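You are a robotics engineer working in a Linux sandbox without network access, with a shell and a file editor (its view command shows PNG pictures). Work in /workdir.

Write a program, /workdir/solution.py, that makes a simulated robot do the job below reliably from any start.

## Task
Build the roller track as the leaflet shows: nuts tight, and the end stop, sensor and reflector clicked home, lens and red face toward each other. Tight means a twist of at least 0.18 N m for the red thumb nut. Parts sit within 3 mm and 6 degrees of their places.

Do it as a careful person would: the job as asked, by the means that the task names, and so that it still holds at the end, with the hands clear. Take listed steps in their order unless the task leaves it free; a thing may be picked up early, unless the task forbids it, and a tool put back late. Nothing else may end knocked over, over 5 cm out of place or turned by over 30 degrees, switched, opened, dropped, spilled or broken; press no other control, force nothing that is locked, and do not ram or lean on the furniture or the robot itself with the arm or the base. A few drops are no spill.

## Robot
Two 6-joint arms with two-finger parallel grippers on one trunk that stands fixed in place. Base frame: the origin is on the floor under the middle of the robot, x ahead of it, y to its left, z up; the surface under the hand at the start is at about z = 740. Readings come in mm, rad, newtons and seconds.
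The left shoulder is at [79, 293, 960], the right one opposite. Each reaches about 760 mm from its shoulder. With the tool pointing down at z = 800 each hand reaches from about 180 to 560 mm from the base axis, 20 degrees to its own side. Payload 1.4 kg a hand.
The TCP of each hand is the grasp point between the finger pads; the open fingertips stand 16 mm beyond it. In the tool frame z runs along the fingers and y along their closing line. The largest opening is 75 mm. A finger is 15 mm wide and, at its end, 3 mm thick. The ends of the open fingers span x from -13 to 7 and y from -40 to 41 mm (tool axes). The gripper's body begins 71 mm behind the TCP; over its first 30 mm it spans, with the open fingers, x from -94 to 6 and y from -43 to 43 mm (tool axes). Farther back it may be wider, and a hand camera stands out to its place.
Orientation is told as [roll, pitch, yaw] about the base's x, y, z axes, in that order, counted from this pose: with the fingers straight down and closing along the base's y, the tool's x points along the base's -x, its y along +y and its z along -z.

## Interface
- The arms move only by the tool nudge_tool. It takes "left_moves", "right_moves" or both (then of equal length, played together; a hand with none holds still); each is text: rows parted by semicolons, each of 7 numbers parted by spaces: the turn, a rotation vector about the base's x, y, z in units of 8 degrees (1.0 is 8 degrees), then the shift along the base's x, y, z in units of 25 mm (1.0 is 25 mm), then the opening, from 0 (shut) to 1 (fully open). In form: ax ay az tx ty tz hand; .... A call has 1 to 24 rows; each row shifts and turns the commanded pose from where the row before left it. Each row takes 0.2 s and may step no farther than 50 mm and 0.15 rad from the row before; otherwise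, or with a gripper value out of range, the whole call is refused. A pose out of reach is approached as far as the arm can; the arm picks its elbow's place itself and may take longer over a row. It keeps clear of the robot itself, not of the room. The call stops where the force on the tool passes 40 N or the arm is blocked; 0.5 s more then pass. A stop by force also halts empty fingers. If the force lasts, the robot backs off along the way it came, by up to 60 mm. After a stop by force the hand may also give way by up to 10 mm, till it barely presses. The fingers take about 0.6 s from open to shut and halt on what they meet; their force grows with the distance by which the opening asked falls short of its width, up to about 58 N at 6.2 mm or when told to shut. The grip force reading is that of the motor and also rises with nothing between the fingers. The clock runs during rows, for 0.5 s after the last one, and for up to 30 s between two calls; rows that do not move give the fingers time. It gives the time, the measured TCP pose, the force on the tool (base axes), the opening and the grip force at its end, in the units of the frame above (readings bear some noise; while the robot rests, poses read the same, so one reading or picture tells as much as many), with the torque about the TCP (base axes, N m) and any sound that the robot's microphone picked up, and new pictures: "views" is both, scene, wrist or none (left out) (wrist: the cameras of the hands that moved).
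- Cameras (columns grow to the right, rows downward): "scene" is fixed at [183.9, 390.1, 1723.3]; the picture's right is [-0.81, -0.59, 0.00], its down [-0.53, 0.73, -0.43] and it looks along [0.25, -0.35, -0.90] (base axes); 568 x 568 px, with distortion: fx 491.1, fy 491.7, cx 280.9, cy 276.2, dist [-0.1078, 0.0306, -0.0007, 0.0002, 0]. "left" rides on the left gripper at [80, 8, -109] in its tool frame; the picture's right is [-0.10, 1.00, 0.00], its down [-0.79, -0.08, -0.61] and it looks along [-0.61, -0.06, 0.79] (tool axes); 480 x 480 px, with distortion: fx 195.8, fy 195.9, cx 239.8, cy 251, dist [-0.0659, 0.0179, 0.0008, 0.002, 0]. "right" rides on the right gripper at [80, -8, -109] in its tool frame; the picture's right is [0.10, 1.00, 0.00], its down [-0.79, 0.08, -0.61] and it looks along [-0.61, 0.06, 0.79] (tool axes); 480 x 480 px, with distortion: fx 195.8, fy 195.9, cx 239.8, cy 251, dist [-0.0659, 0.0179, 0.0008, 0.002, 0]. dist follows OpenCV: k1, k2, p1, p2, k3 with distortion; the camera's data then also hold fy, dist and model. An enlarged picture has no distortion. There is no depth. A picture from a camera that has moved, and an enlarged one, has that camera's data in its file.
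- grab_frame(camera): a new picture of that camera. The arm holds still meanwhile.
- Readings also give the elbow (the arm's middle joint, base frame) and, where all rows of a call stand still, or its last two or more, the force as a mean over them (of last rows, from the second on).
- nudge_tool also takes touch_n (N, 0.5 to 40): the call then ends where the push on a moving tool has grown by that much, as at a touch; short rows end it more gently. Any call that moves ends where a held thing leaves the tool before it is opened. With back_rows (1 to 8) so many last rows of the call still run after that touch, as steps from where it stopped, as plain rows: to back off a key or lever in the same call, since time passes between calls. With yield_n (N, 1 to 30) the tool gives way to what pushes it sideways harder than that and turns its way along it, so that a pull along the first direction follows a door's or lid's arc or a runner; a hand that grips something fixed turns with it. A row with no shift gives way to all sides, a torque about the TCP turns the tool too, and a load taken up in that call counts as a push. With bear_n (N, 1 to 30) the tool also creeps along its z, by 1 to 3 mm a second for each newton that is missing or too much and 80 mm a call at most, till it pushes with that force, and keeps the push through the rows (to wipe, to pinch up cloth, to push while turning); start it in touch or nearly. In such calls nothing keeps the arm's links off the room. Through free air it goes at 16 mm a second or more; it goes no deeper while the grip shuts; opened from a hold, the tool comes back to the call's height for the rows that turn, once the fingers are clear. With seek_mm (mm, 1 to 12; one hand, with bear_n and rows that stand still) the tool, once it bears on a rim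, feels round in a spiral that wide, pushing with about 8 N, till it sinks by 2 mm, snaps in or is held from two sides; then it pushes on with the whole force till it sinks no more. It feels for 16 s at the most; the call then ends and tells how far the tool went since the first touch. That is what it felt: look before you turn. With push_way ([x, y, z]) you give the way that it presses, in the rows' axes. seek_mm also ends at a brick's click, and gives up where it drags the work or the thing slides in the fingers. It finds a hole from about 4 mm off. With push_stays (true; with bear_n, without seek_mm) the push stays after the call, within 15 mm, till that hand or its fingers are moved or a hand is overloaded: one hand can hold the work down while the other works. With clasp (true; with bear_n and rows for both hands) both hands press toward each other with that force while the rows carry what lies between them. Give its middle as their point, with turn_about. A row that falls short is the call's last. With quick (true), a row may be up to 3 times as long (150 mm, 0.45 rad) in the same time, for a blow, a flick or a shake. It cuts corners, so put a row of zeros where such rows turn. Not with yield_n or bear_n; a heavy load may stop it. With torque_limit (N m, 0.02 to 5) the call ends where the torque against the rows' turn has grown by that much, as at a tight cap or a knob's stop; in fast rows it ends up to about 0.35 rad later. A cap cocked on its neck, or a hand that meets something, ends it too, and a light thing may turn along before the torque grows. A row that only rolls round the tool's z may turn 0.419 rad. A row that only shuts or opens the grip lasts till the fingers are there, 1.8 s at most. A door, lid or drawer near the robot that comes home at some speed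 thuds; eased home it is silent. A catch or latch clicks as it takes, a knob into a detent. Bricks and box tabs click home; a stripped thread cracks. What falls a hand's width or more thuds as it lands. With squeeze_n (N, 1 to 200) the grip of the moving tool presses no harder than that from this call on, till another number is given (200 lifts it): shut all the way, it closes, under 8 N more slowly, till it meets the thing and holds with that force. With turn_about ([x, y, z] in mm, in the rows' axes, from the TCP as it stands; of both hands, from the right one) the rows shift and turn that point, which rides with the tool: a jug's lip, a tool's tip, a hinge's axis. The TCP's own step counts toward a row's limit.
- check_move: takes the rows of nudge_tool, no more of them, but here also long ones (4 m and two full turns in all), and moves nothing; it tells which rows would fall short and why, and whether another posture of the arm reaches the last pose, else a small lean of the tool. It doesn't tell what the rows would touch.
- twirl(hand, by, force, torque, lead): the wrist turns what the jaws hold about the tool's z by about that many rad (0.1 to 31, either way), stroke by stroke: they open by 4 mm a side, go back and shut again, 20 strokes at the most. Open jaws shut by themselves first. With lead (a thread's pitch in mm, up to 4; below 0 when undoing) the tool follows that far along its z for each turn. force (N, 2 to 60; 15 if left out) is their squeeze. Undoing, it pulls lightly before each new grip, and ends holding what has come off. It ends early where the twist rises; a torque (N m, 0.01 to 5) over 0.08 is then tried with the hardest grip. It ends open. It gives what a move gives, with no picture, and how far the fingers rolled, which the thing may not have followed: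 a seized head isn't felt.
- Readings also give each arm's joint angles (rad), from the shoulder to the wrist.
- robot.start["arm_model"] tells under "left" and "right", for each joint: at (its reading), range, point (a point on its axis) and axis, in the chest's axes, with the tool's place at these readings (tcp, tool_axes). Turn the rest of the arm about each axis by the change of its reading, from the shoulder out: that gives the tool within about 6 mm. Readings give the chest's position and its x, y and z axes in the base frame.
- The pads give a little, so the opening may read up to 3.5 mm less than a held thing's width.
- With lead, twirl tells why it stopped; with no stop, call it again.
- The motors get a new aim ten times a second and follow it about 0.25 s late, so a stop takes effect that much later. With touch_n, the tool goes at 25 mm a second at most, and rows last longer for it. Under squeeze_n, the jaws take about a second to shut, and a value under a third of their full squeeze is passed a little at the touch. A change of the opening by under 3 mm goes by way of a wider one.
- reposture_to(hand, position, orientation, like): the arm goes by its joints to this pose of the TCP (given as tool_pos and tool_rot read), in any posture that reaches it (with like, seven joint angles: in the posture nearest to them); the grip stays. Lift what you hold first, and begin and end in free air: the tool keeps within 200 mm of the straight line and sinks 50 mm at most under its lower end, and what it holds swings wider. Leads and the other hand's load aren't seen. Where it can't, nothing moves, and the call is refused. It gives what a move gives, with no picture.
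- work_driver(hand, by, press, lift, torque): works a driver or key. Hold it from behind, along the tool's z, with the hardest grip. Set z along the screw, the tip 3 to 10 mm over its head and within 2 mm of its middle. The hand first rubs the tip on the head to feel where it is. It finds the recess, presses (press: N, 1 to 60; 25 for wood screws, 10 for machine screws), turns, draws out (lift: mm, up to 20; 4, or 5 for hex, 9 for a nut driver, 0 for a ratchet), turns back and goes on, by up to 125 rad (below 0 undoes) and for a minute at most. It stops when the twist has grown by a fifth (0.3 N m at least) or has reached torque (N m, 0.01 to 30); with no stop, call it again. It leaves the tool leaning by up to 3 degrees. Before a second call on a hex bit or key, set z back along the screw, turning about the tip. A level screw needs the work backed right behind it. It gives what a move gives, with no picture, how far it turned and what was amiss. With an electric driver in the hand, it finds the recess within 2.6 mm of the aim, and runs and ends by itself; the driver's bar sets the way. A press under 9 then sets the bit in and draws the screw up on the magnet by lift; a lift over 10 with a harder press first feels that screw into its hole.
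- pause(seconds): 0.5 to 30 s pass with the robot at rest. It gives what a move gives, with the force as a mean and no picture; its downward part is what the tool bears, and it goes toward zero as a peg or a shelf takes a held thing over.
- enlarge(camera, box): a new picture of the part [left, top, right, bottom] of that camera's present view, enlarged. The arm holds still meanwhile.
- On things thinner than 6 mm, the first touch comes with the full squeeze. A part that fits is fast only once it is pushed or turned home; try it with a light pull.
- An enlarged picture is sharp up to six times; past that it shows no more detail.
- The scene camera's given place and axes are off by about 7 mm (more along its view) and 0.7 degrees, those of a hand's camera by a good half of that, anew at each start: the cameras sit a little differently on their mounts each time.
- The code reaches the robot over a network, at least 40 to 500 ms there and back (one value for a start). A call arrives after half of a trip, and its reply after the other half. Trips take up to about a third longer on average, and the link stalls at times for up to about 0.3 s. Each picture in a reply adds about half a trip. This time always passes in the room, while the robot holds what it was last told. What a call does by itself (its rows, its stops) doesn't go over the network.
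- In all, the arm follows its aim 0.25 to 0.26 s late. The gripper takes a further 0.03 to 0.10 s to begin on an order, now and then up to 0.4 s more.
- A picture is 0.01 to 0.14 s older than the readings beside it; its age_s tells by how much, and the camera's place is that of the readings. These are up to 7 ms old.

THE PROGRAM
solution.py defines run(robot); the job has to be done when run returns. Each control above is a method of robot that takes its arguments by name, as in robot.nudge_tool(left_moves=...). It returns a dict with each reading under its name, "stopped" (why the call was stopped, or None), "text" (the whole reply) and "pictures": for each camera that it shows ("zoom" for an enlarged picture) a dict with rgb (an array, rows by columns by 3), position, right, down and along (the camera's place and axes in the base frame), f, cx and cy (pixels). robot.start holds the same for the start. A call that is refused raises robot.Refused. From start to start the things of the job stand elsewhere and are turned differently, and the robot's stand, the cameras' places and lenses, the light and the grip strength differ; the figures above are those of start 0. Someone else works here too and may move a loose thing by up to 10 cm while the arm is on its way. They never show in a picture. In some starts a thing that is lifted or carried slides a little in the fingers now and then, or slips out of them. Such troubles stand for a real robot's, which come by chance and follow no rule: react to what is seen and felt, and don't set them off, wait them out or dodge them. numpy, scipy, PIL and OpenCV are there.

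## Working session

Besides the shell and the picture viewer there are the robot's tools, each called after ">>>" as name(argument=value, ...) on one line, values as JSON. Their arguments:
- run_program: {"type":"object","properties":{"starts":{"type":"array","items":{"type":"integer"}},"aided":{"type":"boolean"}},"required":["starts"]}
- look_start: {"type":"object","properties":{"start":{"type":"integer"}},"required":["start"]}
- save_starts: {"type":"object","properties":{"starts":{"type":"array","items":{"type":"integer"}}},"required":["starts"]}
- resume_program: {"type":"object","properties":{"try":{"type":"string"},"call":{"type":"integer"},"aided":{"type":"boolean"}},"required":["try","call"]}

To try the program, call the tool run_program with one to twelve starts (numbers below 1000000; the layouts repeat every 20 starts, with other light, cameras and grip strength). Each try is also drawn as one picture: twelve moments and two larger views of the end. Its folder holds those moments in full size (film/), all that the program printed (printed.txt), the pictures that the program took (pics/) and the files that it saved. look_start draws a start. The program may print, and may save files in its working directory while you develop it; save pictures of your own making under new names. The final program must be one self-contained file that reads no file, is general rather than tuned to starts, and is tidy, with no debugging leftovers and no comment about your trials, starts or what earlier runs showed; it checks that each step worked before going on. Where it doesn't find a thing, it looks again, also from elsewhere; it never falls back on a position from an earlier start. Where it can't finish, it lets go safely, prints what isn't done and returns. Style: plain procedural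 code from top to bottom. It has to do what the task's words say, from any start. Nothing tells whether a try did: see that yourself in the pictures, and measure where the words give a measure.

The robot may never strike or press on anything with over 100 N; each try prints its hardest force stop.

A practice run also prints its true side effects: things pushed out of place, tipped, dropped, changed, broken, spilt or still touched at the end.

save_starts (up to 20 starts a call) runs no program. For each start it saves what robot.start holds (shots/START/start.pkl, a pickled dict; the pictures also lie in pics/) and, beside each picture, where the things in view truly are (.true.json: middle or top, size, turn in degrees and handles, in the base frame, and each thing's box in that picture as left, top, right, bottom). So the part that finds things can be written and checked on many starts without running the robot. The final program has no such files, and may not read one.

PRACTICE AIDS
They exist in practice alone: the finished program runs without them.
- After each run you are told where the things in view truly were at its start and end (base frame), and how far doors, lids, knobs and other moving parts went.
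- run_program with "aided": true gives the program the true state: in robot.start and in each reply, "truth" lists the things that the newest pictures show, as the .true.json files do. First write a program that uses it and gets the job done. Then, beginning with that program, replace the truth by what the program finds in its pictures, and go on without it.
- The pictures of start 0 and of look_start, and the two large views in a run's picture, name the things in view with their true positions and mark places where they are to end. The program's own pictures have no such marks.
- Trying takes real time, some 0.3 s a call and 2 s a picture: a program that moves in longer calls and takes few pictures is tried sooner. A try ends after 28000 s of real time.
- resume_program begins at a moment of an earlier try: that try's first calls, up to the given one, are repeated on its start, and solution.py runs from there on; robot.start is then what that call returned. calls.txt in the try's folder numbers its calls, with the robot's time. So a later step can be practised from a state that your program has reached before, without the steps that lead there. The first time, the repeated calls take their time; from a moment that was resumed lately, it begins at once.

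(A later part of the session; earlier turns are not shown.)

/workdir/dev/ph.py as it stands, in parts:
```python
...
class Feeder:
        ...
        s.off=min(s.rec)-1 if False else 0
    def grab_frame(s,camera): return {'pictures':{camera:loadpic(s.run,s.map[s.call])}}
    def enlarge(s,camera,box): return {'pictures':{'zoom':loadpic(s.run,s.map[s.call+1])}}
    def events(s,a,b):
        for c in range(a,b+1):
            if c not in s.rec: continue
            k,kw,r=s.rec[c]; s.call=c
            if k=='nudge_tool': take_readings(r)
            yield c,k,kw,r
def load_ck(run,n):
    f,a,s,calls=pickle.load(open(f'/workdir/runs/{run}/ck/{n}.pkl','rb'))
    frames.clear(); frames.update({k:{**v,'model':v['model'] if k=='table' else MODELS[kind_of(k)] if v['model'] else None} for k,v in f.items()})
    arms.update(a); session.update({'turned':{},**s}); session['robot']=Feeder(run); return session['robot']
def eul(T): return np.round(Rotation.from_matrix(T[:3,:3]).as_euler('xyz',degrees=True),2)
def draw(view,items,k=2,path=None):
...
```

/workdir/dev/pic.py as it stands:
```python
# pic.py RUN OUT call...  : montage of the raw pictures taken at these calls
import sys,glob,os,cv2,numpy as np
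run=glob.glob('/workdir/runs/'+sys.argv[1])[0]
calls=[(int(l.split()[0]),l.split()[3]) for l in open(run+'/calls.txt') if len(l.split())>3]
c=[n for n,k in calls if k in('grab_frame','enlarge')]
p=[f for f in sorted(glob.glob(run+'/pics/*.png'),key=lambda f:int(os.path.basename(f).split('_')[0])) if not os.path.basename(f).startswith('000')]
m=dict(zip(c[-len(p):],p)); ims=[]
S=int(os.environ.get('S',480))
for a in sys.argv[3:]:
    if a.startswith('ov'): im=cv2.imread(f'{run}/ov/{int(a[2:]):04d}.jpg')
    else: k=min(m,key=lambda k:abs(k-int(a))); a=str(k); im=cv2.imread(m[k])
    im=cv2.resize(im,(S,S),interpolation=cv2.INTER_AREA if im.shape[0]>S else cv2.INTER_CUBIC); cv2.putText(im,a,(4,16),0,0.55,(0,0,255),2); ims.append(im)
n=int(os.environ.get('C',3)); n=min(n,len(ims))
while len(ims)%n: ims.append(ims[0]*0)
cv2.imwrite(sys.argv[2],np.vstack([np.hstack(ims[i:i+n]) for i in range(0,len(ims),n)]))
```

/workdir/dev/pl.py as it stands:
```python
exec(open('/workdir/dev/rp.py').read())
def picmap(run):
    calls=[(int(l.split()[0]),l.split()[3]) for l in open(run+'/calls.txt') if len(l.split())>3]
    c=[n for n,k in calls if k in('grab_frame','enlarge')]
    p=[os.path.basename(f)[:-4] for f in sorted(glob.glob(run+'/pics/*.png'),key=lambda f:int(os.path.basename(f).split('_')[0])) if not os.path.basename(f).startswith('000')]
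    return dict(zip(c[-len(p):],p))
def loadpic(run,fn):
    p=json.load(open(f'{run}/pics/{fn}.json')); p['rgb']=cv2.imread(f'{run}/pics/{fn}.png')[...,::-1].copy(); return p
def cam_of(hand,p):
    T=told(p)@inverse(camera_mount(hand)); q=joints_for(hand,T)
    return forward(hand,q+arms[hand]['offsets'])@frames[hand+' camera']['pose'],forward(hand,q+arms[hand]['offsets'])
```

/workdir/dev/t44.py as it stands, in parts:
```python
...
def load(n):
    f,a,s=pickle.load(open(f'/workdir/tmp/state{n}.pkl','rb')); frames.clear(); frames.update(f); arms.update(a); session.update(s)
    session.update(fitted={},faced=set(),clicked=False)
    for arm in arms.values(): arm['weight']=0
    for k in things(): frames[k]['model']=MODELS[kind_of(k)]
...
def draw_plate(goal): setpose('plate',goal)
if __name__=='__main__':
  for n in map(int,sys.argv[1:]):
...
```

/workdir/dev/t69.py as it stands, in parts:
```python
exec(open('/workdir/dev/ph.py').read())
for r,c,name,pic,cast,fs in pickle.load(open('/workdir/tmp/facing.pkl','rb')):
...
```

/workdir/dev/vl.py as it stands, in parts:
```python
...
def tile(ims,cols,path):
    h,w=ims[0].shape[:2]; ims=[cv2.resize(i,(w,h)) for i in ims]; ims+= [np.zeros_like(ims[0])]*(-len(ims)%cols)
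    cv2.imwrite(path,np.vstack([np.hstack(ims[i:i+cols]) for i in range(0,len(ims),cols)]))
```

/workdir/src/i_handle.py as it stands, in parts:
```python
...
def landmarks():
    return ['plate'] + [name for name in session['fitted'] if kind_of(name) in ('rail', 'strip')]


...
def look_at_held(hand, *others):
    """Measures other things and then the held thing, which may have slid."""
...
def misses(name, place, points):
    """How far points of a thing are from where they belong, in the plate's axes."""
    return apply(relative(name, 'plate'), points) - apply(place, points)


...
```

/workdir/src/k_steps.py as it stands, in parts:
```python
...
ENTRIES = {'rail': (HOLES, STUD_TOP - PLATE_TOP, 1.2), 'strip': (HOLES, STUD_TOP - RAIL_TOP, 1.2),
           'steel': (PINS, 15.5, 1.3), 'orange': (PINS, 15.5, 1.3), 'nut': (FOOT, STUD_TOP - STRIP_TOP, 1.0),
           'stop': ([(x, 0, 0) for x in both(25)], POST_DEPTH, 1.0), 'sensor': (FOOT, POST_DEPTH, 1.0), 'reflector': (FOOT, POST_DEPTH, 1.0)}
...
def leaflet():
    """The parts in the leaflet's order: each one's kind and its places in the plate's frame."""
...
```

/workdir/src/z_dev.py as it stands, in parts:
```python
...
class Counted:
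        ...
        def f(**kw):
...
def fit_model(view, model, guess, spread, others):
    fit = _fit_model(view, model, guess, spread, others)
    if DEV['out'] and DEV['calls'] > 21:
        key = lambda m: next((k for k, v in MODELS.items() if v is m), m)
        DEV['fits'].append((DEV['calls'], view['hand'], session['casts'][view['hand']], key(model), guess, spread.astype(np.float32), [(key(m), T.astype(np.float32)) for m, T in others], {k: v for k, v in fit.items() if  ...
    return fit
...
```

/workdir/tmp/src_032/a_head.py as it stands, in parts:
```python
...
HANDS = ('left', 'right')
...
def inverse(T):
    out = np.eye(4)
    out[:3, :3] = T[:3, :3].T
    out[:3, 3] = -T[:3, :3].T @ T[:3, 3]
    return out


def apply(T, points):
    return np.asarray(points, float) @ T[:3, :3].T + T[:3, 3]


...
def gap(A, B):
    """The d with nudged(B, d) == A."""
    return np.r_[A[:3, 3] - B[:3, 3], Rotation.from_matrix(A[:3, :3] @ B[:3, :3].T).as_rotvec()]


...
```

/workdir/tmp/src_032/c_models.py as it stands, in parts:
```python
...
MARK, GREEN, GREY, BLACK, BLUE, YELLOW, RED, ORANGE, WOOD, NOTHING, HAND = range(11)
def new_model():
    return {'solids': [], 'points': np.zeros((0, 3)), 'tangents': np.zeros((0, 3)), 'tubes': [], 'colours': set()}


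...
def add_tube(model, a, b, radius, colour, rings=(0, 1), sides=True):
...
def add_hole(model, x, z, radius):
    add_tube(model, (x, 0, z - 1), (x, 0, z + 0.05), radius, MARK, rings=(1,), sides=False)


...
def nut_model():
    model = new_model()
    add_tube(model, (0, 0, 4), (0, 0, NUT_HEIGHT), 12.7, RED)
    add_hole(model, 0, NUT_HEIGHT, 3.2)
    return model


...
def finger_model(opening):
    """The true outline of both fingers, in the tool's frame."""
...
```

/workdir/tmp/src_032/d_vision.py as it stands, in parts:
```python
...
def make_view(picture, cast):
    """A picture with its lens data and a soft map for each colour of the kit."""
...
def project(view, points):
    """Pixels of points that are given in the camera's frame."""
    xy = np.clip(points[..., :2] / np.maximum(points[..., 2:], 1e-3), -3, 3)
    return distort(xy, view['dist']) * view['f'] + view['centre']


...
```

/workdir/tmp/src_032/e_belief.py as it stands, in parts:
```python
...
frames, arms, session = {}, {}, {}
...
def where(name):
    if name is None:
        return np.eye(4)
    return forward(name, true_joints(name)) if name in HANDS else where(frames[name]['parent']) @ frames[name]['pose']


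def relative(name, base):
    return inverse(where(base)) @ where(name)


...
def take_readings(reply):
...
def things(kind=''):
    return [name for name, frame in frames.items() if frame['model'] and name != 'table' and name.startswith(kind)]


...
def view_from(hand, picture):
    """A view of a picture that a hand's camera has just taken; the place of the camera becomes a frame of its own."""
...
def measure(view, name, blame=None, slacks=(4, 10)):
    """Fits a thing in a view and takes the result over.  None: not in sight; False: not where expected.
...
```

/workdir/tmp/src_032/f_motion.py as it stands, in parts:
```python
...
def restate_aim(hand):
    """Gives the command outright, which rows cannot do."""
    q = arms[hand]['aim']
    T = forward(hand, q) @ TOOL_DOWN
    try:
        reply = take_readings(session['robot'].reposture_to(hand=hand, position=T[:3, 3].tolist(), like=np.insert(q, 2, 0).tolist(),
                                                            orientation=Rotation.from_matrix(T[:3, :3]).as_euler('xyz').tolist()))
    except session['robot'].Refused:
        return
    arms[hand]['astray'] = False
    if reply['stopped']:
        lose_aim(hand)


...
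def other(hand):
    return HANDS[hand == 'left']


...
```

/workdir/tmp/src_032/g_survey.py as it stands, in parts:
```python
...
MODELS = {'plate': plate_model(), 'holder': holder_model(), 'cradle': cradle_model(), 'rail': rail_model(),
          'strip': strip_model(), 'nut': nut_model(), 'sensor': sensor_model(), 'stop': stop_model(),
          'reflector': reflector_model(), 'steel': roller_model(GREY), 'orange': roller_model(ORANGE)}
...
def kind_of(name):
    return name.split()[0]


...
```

View /workdir/tmp/a.png

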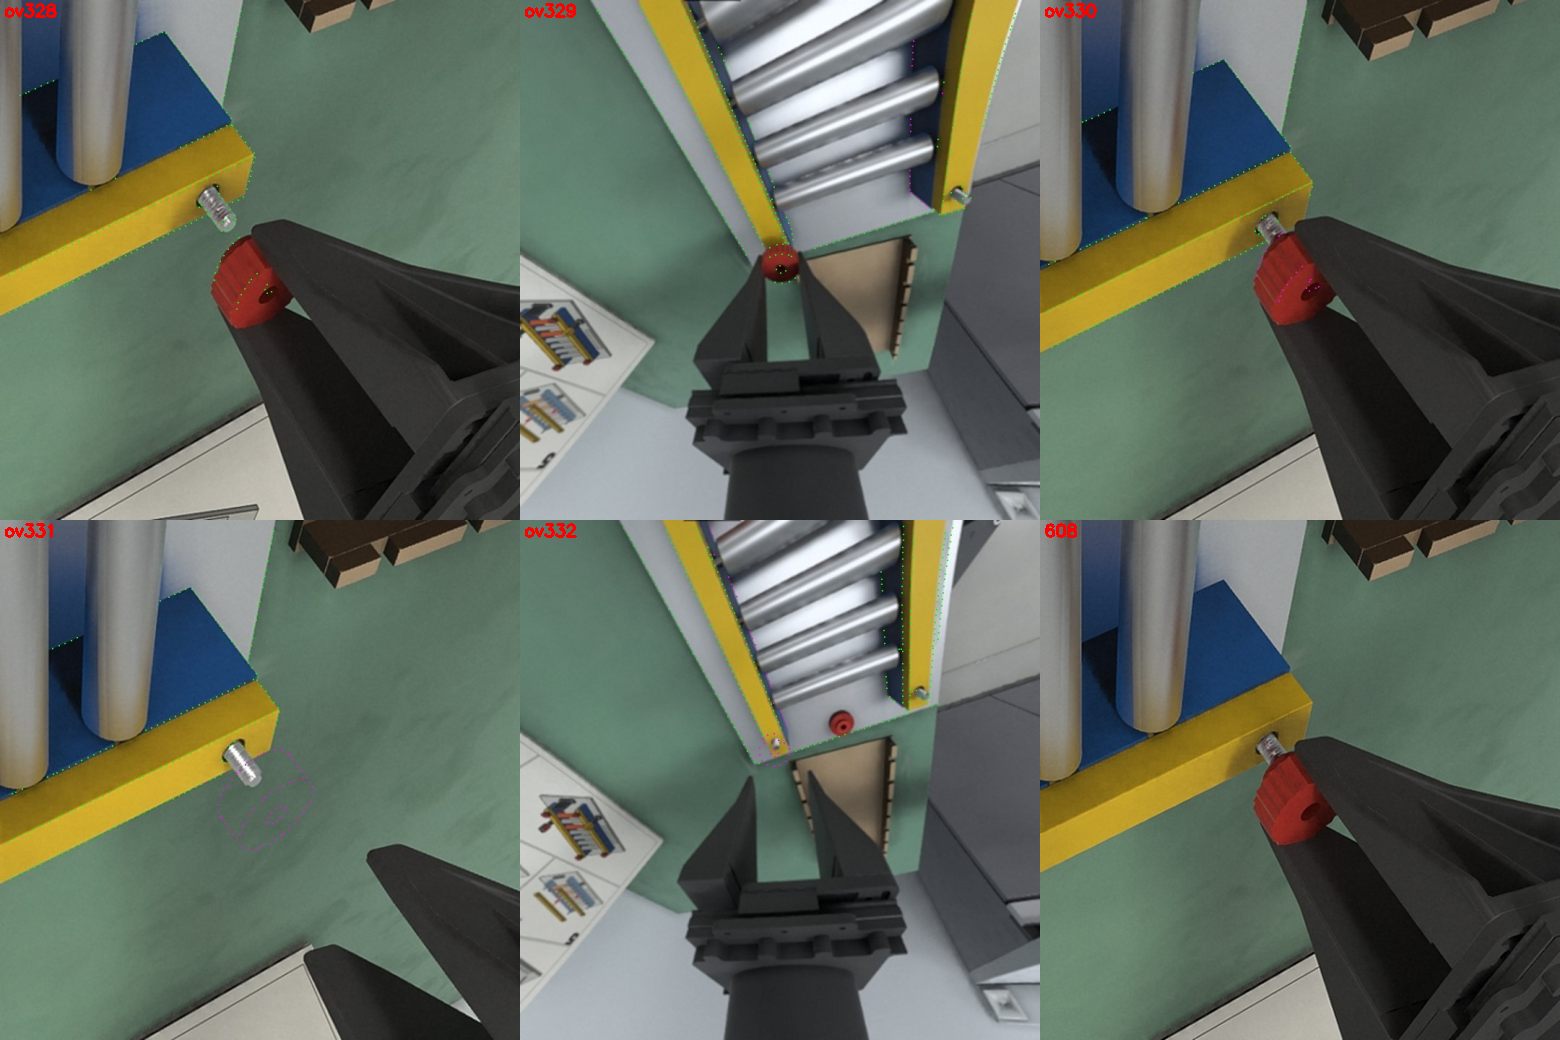

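```bash
cd /workdir && cat > dev/t70.py <<'EOF'
# replay of the entering phases: old and new misses.  t70.py KIND RUN...
exec(open('/workdir/dev/ph.py').read())
class Feeder2(Feeder):
    def grab_frame(s,camera): return {'pictures':{camera:loadpic(s.run,s.map[s.call])}}
    def enlarge(s,camera,box): return {'pictures':{'zoom':loadpic(s.run,s.map[s.call])}}
FITS=[]
def note(kind,*a):
    if kind=='fit': FITS.append(a)
def phases(run,kind):
    lines=open(f'/workdir/runs/{run}/log.txt').read().split('\n'); out=[]
    for l in lines:
        m=re.match(r'\s*(\d+)\s+\S+ CHECKPOINT (.*) held resume at (\d+)',l)
        if m and m[2].startswith(kind): out.append([m[2],int(m[3]),int(m[1]),[],True])
        m=re.match(r'\s*(\d+)\s+\S+ (line|pressed|home) (\D+\d?) (.*)',l)
        if m and out and out[-1][4] and m[3].strip()==out[-1][0]: out[-1][3].append((int(m[1]),m[2],m[4]))
        if out and (' FITTED ' in l or 'TROUBLE' in l): out[-1][4]=False
    return out
def replay(run,kind,show=None):
    for name,ck,first,notes,_ in phases(run,kind):
        if not notes: continue
        load_ck(run,ck); fd=session['robot']=Feeder2(run); hand=next(h for h in HANDS if arms[h]['holds']==name)
        places=min((ps for k,ps in leaflet() if k==kind_of(name)),key=lambda ps:np.linalg.norm((ps[0]-relative(name,'plate'))[:2,3]))
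        place=min(places,key=lambda p:np.linalg.norm(gap(p,relative(name,'plate'))[3:])); at={c:(k,t) for c,k,t in notes}
        for c,k,kw,r in fd.events(first+1,notes[-1][0]):
            if k=='reposture_to': take_readings(r)
            if k=='grab_frame': FITS.clear(); look_at_held(hand,*landmarks()); own=FITS[-1]
            if k=='enlarge':
                view=view_from(other(hand),fd.enlarge(0,0)['pictures']['zoom']); [measure(view,t) for t in landmarks()+[name]]
            if c in at: yield name,c,at[c],misses(name,place,ENTRIES[kind_of(name)][0]),own,FITS[-1],hand
if __name__=='__main__':
    for run in sys.argv[2:]:
        for name,c,(k,t),miss,own,zo,hand in replay(run,sys.argv[1]):
            if k!='line': print(run[-2:],name,c,t,'->',miss.ravel(),'own %.2f/%.2f/%d zoom %.2f/%.2f/%d'%tuple(f[2][x] for f in (own,zo) for x in('share','support','count')),'held',relative(name,hand)[:3,3],eul(relative(name,hand))[1],flush=True)
EOF
time python dev/t70.py nut 032_start49 032_start48 032_start57 | cut -c1-200
```

```text
49 nut 1 608 [[-0.52, -1.62, 8.33]] 0 -> [-0.52 -1.62  8.33] own 1.00/0.77/17 zoom 0.54/0.35/13 held [-1.18  0.01 22.05] -4.43
48 nut 3 542 [[-0.61, -1.32, 9.23]] 0 -> [-0.61 -1.32  9.23] own 1.00/1.00/20 zoom 0.00/0.00/0 held [ 4.24 -0.11 19.81] -10.33
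48 nut 3 546 [[1.61, 1.29, 9.21]] 4 -> [1.61 1.29 9.21] own 1.00/1.00/20 zoom 0.00/0.00/0 held [ 4.18 -0.11 19.9 ] -10.27
48 nut 3 551 [[2.27, 4.08, 9.37]] 6 -> [2.27 4.08 9.37] own 1.00/1.00/20 zoom 0.00/0.00/0 held [ 4.12 -0.12 20.01] -10.21
48 nut 3 564 [[-1.01, -1.33, 8.84]] 0 -> [-1.01 -1.33  8.84] own 1.00/1.00/20 zoom 0.00/0.00/0 held [ 3.94 -0.13 20.27] -10.01
48 nut 3 568 [[0.67, 3.09, 7.67]] 4 -> [0.67 3.09 7.67] own 1.00/1.00/20 zoom 0.00/0.00/0 held [ 3.89 -0.13 20.33] -9.97
48 nut 1 675 [[-0.4, -0.67, 11.12]] 0 -> [-0.4  -0.67 11.12] own 1.00/0.69/18 zoom 0.00/0.00/0 held [ 3.52  0.17 18.65] -14.92
48 nut 1 679 [[-1.19, 1.63, 5.44]] 4 -> [-1.19  1.63  5.44] own 0.89/0.58/18 zoom 0.00/0.00/0 held [ 3.45  0.17 18.73] -14.94
48 nut 2 791 [[-0.6, -0.22, 6.0]] 0 -> [-0.6  -0.22  6.  ] own 0.94/0.47/17 zoom 0.00/0.00/0 held [-0.81  0.15 18.29] -1.54
48 nut 4 892 [[-0.39, 0.85, 4.67]] 0 -> [-0.39  0.85  4.67] own 0.86/0.88/21 zoom 0.00/0.00/0 held [-0.03  0.06 20.84] 0.12
57 nut 1 665 [[-0.66, 2.31, 5.44]] 0 -> [-0.66  2.31  5.44] own 1.00/1.00/19 zoom 0.00/0.00/0 held [ 5.04 -0.02 19.03] 28.47
57 nut 2 784 [[-1.81, 0.35, 11.09]] 0 -> [-1.81  0.35 11.09] own 0.89/0.88/19 zoom 0.61/0.31/18 held [-1.28  0.01 17.58] 4.7
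57 nut 2 788 [[-0.72, -0.93, 11.04]] 4 -> [-0.72 -0.93 11.04] own 0.95/0.79/20 zoom 0.81/0.41/16 held [-1.42 -0.06 17.53] 5.14
57 nut 2 793 [[1.64, 0.39, 10.28]] 6 -> [ 1.64  0.39 10.28] own 0.95/0.95/20 zoom 0.61/0.29/18 held [-1.43 -0.09 17.46] 5.01
57 nut 2 800 [[0.49, 2.17, 10.15]] 0 -> [ 0.49  2.17 10.15] own 0.95/0.94/20 zoom 0.93/0.42/15 held [-3.89 -0.12 17.67] 6.55
57 nut 2 804 [[-2.17, 1.24, 10.97]] 4 -> [-2.17  1.24 10.97] own 0.90/0.93/20 zoom 0.87/0.49/15 held [-2.01 -0.12 17.58] 6.14
57 nut 2 809 [[3.67, 2.95, 9.37]] 6 -> [3.67 2.95 9.37] own 0.95/0.94/20 zoom 0.81/0.61/16 held [-5.92 -0.15 18.53] 7.22
57 nut 2 823 [[1.27, 2.83, 9.72]] 0 -> [1.27 2.83 9.72] own 0.95/0.94/20 zoom 0.67/0.61/15 held [-5.72 -0.08 18.32] 7.02
57 nut 2 827 [[-1.14, -0.3, 10.93]] 4 -> [-1.14 -0.3  10.93] own 0.90/0.93/20 zoom 0.87/0.58/15 held [-2.64  0.1  18.16] 6.26
57 nut 2 832 [[3.19, 2.18, 9.78]] 6 -> [3.19 2.18 9.78] own 1.00/1.00/20 zoom 0.88/0.51/17 held [-4.78 -0.05 18.54] 6.25
57 nut 2 850 [[3.29, 4.18, 4.51]] 0 -> [3.29 4.18 4.51] own 0.95/0.95/20 zoom 0.80/0.54/15 held [-5.82 -0.3  18.58] 5.95
57 nut 2 879 [[3.31, 1.78, 9.63]] 0 -> [3.31 1.78 9.63] own 0.95/0.94/20 zoom 1.00/0.58/14 held [-5.13 -0.38 17.92] 5.68
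57 nut 2 883 [[-3.58, -1.49, 11.24]] 4 -> [-3.58 -1.49 11.24] own 0.95/0.94/20 zoom 0.87/0.51/15 held [-2.41 -0.34 17.74] 5.17
57 nut 2 888 [[3.57, 3.4, 6.22]] 6 -> [3.57 3.4  6.22] own 0.95/0.95/20 zoom 0.81/0.56/16 held [-5.71 -0.4  18.87] 5.69
57 nut 3 1026 [[-0.07, -1.93, 9.96]] 0 -> [-0.07 -1.93  9.96] own 1.00/0.90/18 zoom 0.91/0.59/11 held [-3.72 -0.1  19.57] 2.18
57 nut 3 1030 [[0.33, -0.27, 8.94]] 4 -> [ 0.33 -0.27  8.94] own 1.00/0.90/18 zoom 0.82/0.58/11 held [-2.57 -0.02 20.52] 1.11
57 nut 3 1035 [[5.52, 6.37, 9.9]] 6 -> [5.52 6.37 9.9 ] own 0.94/0.87/18 zoom 0.82/0.57/11 held [-4.66  0.01 19.98] 2.8
57 nut 3 1060 [[-0.02, 0.39, 9.35]] 0 -> [-0.02  0.39  9.35] own 1.00/0.91/19 zoom 0.80/0.51/10 held [-2.1   0.11 20.13] 1.87
57 nut 3 1064 [[0.82, 0.87, 9.02]] 4 -> [0.82 0.87 9.02] own 1.00/1.00/22 zoom 0.67/0.60/12 held [-0.48  0.17 20.03] 1.72
57 nut 3 1069 [[1.95, 0.08, 3.57]] 6 -> [1.95 0.08 3.57] own 0.83/0.74/18 zoom 1.00/1.00/9 held [-0.57  0.21 19.87] 1.82
real	0m24.469s
user	0m24.372s
sys	0m0.168s
```

```bash
cd /workdir && S=390 C=4 python dev/pic.py 032_start48 tmp/a.png 542 568 675 791 && S=390 C=4 python dev/pic.py 032_start57 tmp/b.png 665 784 850 1069 809 888 1035 1064 && python -c "
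import cv2,numpy as np
cv2.imwrite('tmp/a.png',np.vstack([cv2.imread('tmp/a.png'),cv2.imread('tmp/b.png')]))"
```

```text
(no output)
```

View /workdir/tmp/a.png

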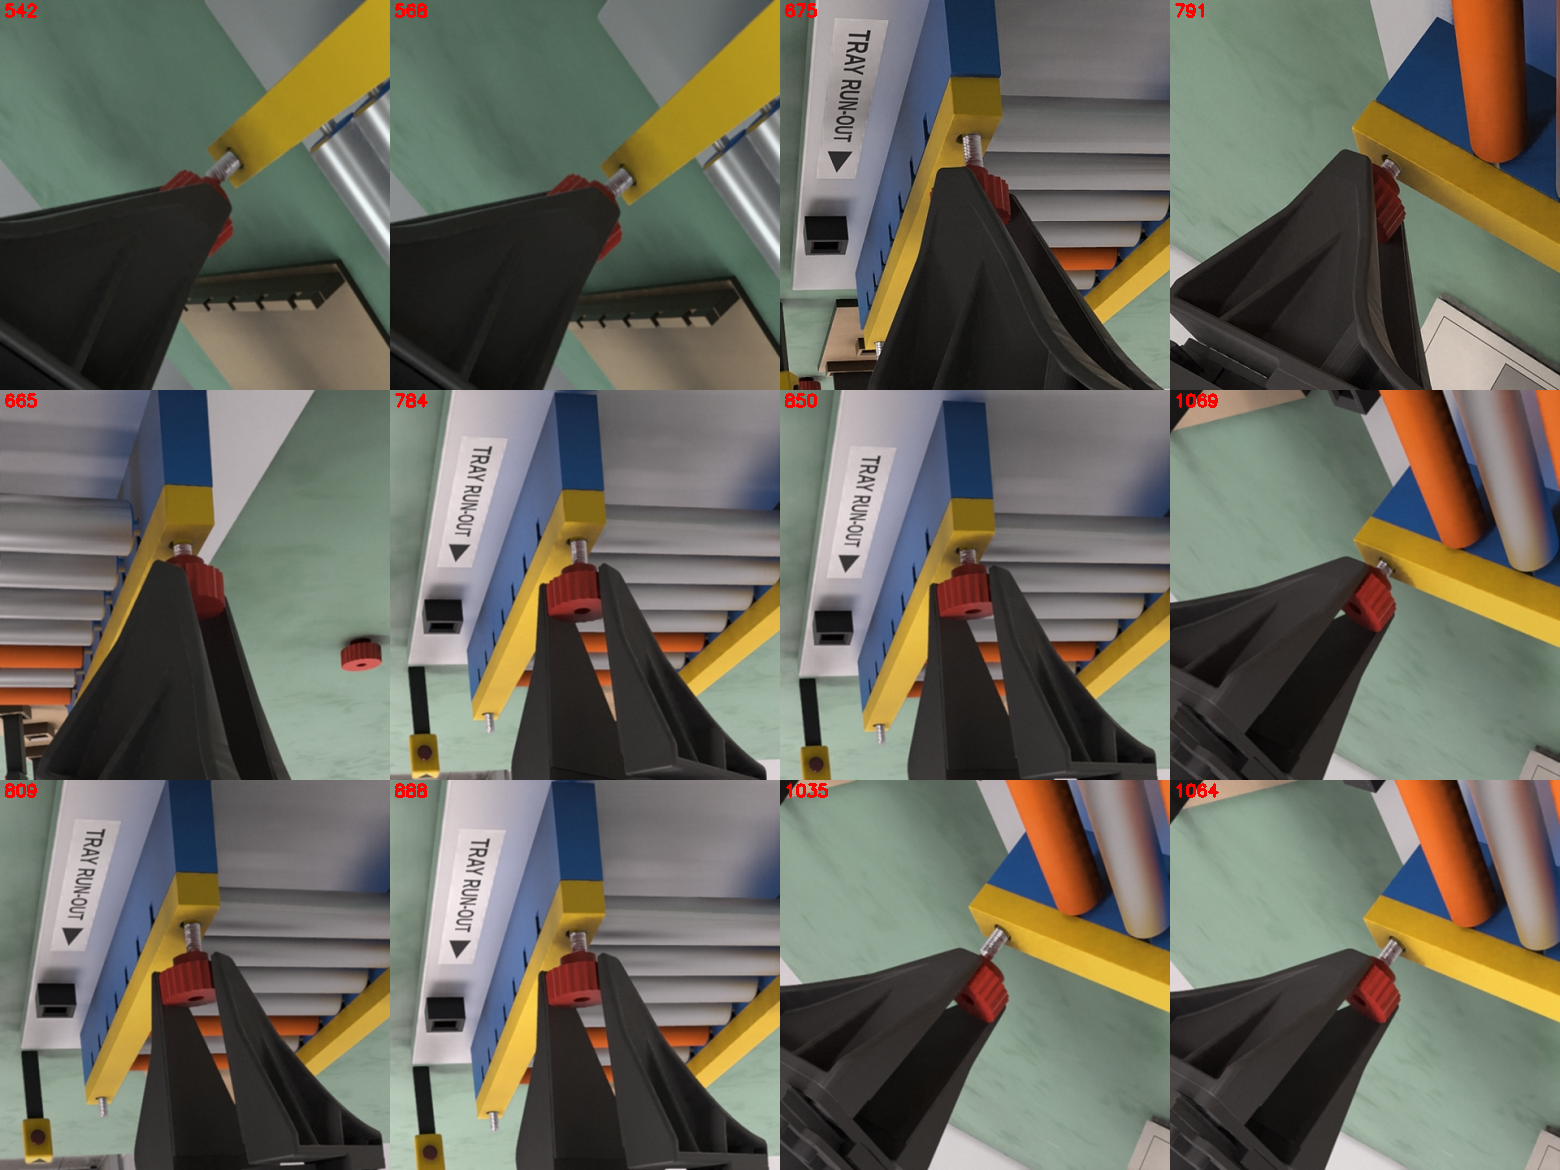

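```bash
cd /workdir && cat > dev/t71.py <<'EOF'
# fingers and nut hub in the lookout's zoom
__name__='x'
exec(open('/workdir/dev/t70.py').read())
want={'032_start48':(542,675,791),'032_start57':(665,850,1069),'032_start49':(608,),'032_start45':None,'032_start56':None}
data=[]
for run,cs in want.items():
    seen=set()
    for name,c,(k,t),miss,own,zo,hand in replay(run,'nut'):
        if k=='pressed' and (c in cs if cs else name not in seen):
            seen.add(name); view=zo[0]; toc=inverse(where(view['frame']))
            oth=[(frames[t]['model'],toc@where(t)) for t in things()+['table'] if t!=name]
            data.append((run,c,{k:v for k,v in view.items()},relative(hand,view['frame']),relative(name,view['frame']),arms[hand]['width'],oth))
pickle.dump(data,open('/workdir/tmp/nutzoom.pkl','wb')); print(len(data))
EOF
python dev/t71.py; cat > dev/t72.py <<'EOF'
exec(open('/workdir/dev/ph.py').read())
data=pickle.load(open('/workdir/tmp/nutzoom.pkl','rb')); ims=[]
nut=nut_model(); add_tube(nut,(0,0,0),(0,0,4),7,RED,rings=(0,))
for run,c,view,H,N,w,oth in data[:12]:
    fm=finger_model(w); sp=np.diag([2,2,2,.01,.01,.01])**2
    f=fit_model(view,fm,H,sp,oth+[(nut,N)]); N2=f['pose']@inverse(H)@N
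    g=fit_model(view,nut,N2,np.diag([2,2,2,.05,.05,.05])**2,oth+[(fm,f['pose'])])
    print(run,c,'fingers %.2f %.2f %d'%(f['share'],f['support'],f['count']),gap(f['pose'],H)[:3],'nut %.2f %.2f %d'%(g['share'],g['support'],g['count']),gap(g['pose'],N2))
    im=draw(view,[(fm,f['pose'],oth+[(nut,g['pose'])],(255,255,0)),(nut,g['pose'],oth+[(fm,f['pose'])],(0,255,0))],2)
    x,y=(project(view,N[:3,3])*2).astype(int); x,y=np.clip([x,y],200,760); ims.append(im[y-200:y+200,x-200:x+200])
tile(ims,4,'/workdir/tmp/a.png')
EOF
python dev/t72.py
```

```text
15
032_start48 542 fingers 0.87 0.43 62 [-0.34  3.13  1.43] nut 0.70 0.35 44 [-0.75  3.2  -3.46 -0.   -0.    0.  ]
032_start48 675 fingers 0.82 0.56 83 [-1.04  0.31  0.17] nut 0.69 0.56 26 [-0.49  0.35  0.42  0.1  -0.01  0.  ]
032_start48 791 fingers 0.84 0.32 81 [-0.9  -0.7   1.12] nut 0.60 0.41 30 [0.85 0.15 0.12 0.02 0.02 0.  ]
032_start57 665 fingers 0.96 0.78 72 [-2.3   0.94  0.42] nut 0.77 0.50 30 [ 0.06 -0.41  0.12  0.03 -0.   -0.01]
032_start57 850 fingers 0.82 0.43 137 [-1.09 -1.28  0.58] nut 0.59 0.34 29 [-1.51  1.22  0.35 -0.01 -0.    0.04]
032_start57 1069 fingers 0.84 0.47 69 [-0.59  1.6   0.17] nut 0.73 0.54 33 [ 0.3   1.09 -0.4   0.01  0.01 -0.01]
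032_start49 608 fingers 0.69 0.26 101 [ 0.28  0.69 -1.07] nut 0.68 0.34 28 [-0.76  3.16  0.88  0.01 -0.01  0.  ]
032_start45 503 fingers 0.75 0.42 63 [-2.03 -3.19 -1.27] nut 0.62 0.46 24 [ 2.04  2.46  1.09  0.08  0.01 -0.  ]
032_start45 655 fingers 0.90 0.68 91 [ 0.01 -0.95 -1.28] nut 0.69 0.41 35 [ 0.13  0.44  1.1   0.05 -0.   -0.  ]
032_start45 766 fingers 0.84 0.33 61 [0.77 1.86 1.03] nut 0.57 0.27 42 [ 0.52  2.44 -3.15  0.01 -0.01  0.01]
032_start45 900 fingers 0.76 0.30 33 [-1.07  0.98  0.56] nut 0.50 0.35 40 [ 0.18 -0.89 -0.85  0.06  0.04 -0.09]
032_start56 570 fingers 0.96 0.66 68 [-1.21  2.71  1.04] nut 0.67 0.45 42 [ 1.17 -1.27 -1.94  0.01  0.01  0.02]
```

View /workdir/tmp/a.png

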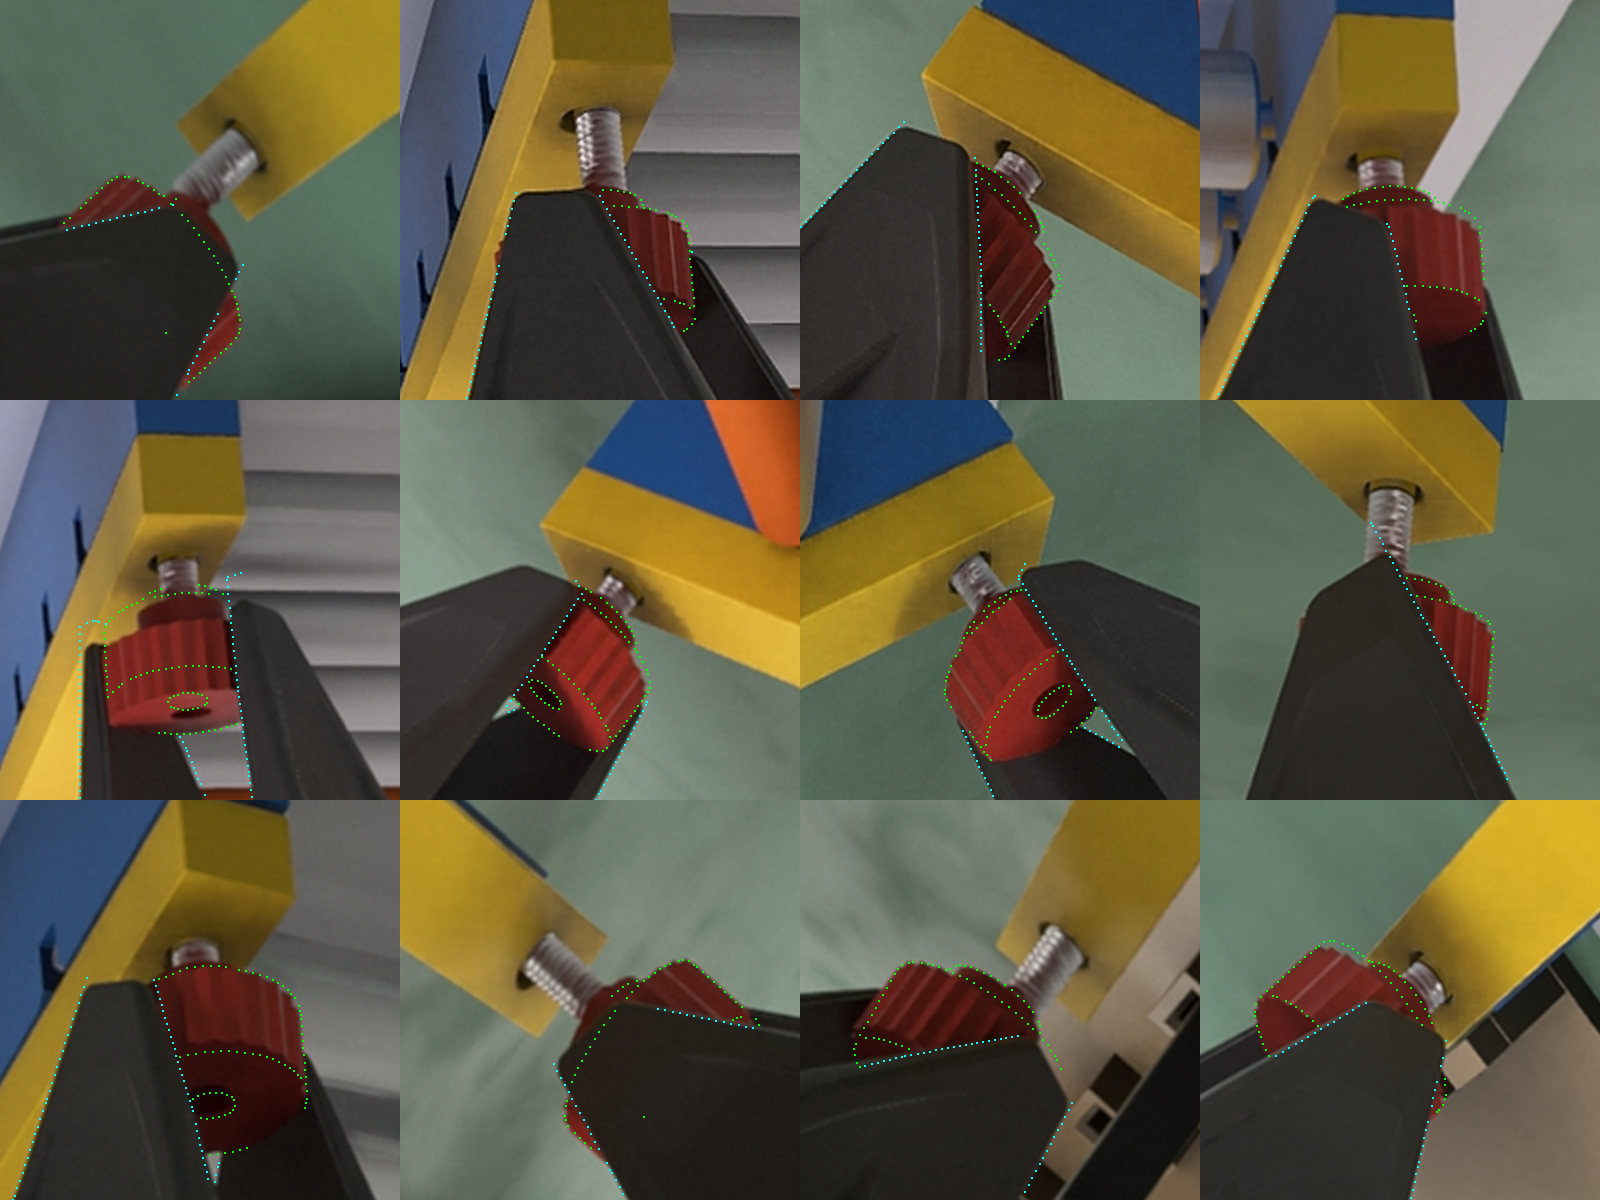

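```bash
cd /workdir && cat > dev/t73.py <<'EOF'
exec(open('/workdir/dev/ph.py').read())
data=[]
for run in sorted(glob.glob('/workdir/runs/032_*'))[1:]:
    fits=pickle.load(open(run+'/fits.pkl','rb')); pm=picmap(run)
    for c in [int(l.split()[0]) for l in open(run+'/log.txt') if 'FITTED nut' in l and 'True' in l][:2]:
        fs=[f for f in fits if f[0]==c and f[3]=='nut']
        if fs and 'zoom' in pm.get(c,''):
            f=fs[-1]; data.append((make_view(loadpic(run,pm[c]),f[2]),f[7]['pose'],[(MODELS[k] if isinstance(k,str) else k,T.astype(float)) for k,T in f[6]]))
data=data[:16]; print(len(data))
def mk(p):
    m=new_model(); add_tube(m,(0,0,p['z0']),(0,0,p['z1']),p['r'],RED); add_tube(m,(0,0,0),(0,0,p['z0']),p['h'],RED,rings=(0,)); add_hole(m,0,p['z1'],p['o']); return m
P=dict(z0=5,z1=15,r=12.6,h=7.5,o=3.2); sp=np.diag([.7,.7,.7,.003,.003,.003])**2
def score(p):
    m=mk(p); fs=[fit_model(v,m,T,sp,o) for v,T,o in data]; return np.mean([(f['share'],f['support']) for f in fs],0)
for it in range(2):
  for k in ('z0','r','h','z1','o'):
    res=[(score({**P,k:P[k]+d}),P[k]+d) for d in ((-1,-.5,0,.5,1) if it==0 else (-.25,0,.25))]
    P[k]=max(res,key=lambda r:r[0].sum())[1]; print(k,P[k],[r[0].round(3).tolist() for r in res],flush=True)
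print(P); ims=[]
for v,T,o in data[:8]:
    f=fit_model(v,mk(P),T,sp,o); print(gap(f['pose'],T)[:3]@T[:3,:3],f['share'])
    im=draw(v,[(mk(P),f['pose'],o,(0,255,0))],3); x,y=np.clip((project(v,apply(T,(0,0,7)))*3).astype(int),200,1240); ims.append(im[y-200:y+200,x-200:x+200])
tile(ims,4,'/workdir/tmp/a.png')
EOF
python dev/t73.py
```

```text
11
z0 5.5 [[0.605, 0.524], [0.67, 0.53], [0.764, 0.709], [0.773, 0.732], [0.61, 0.539]]
r 13.1 [[0.455, 0.326], [0.535, 0.372], [0.773, 0.732], [0.877, 0.826], [0.766, 0.684]]
h 7.0 [[0.897, 0.864], [0.934, 0.878], [0.877, 0.826], [0.823, 0.769], [0.797, 0.724]]
z1 15.5 [[0.64, 0.366], [0.826, 0.646], [0.934, 0.878], [0.931, 0.909], [0.739, 0.553]]
o 3.2 [[0.939, 0.65], [0.942, 0.726], [0.931, 0.909], [0.935, 0.853], [0.944, 0.742]]
z0 5.5 [[0.929, 0.868], [0.931, 0.909], [0.909, 0.88]]
r 13.1 [[0.891, 0.869], [0.931, 0.909], [0.92, 0.896]]
h 7.0 [[0.932, 0.905], [0.931, 0.909], [0.867, 0.857]]
z1 15.25 [[0.956, 0.932], [0.931, 0.909], [0.863, 0.809]]
o 3.2 [[0.953, 0.863], [0.956, 0.932], [0.955, 0.933]]
{'z0': 5.5, 'z1': 15.25, 'r': 13.1, 'h': 7.0, 'o': 3.2}
[ 0.31  0.04 -0.25] 0.961038961038961
[ 0.04 -0.08 -0.35] 0.974025974025974
[ 0.19 -0.1  -0.28] 0.9868421052631579
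[ 0.21  0.15 -0.3 ] 0.9342105263157895
[ 0.05 -0.12 -0.38] 0.948051948051948
[ 0.14  0.07 -0.22] 0.984375
[ 0.05  0.05 -0.34] 0.8421052631578947
[ 0.05  0.32 -0.3 ] 0.974025974025974
```

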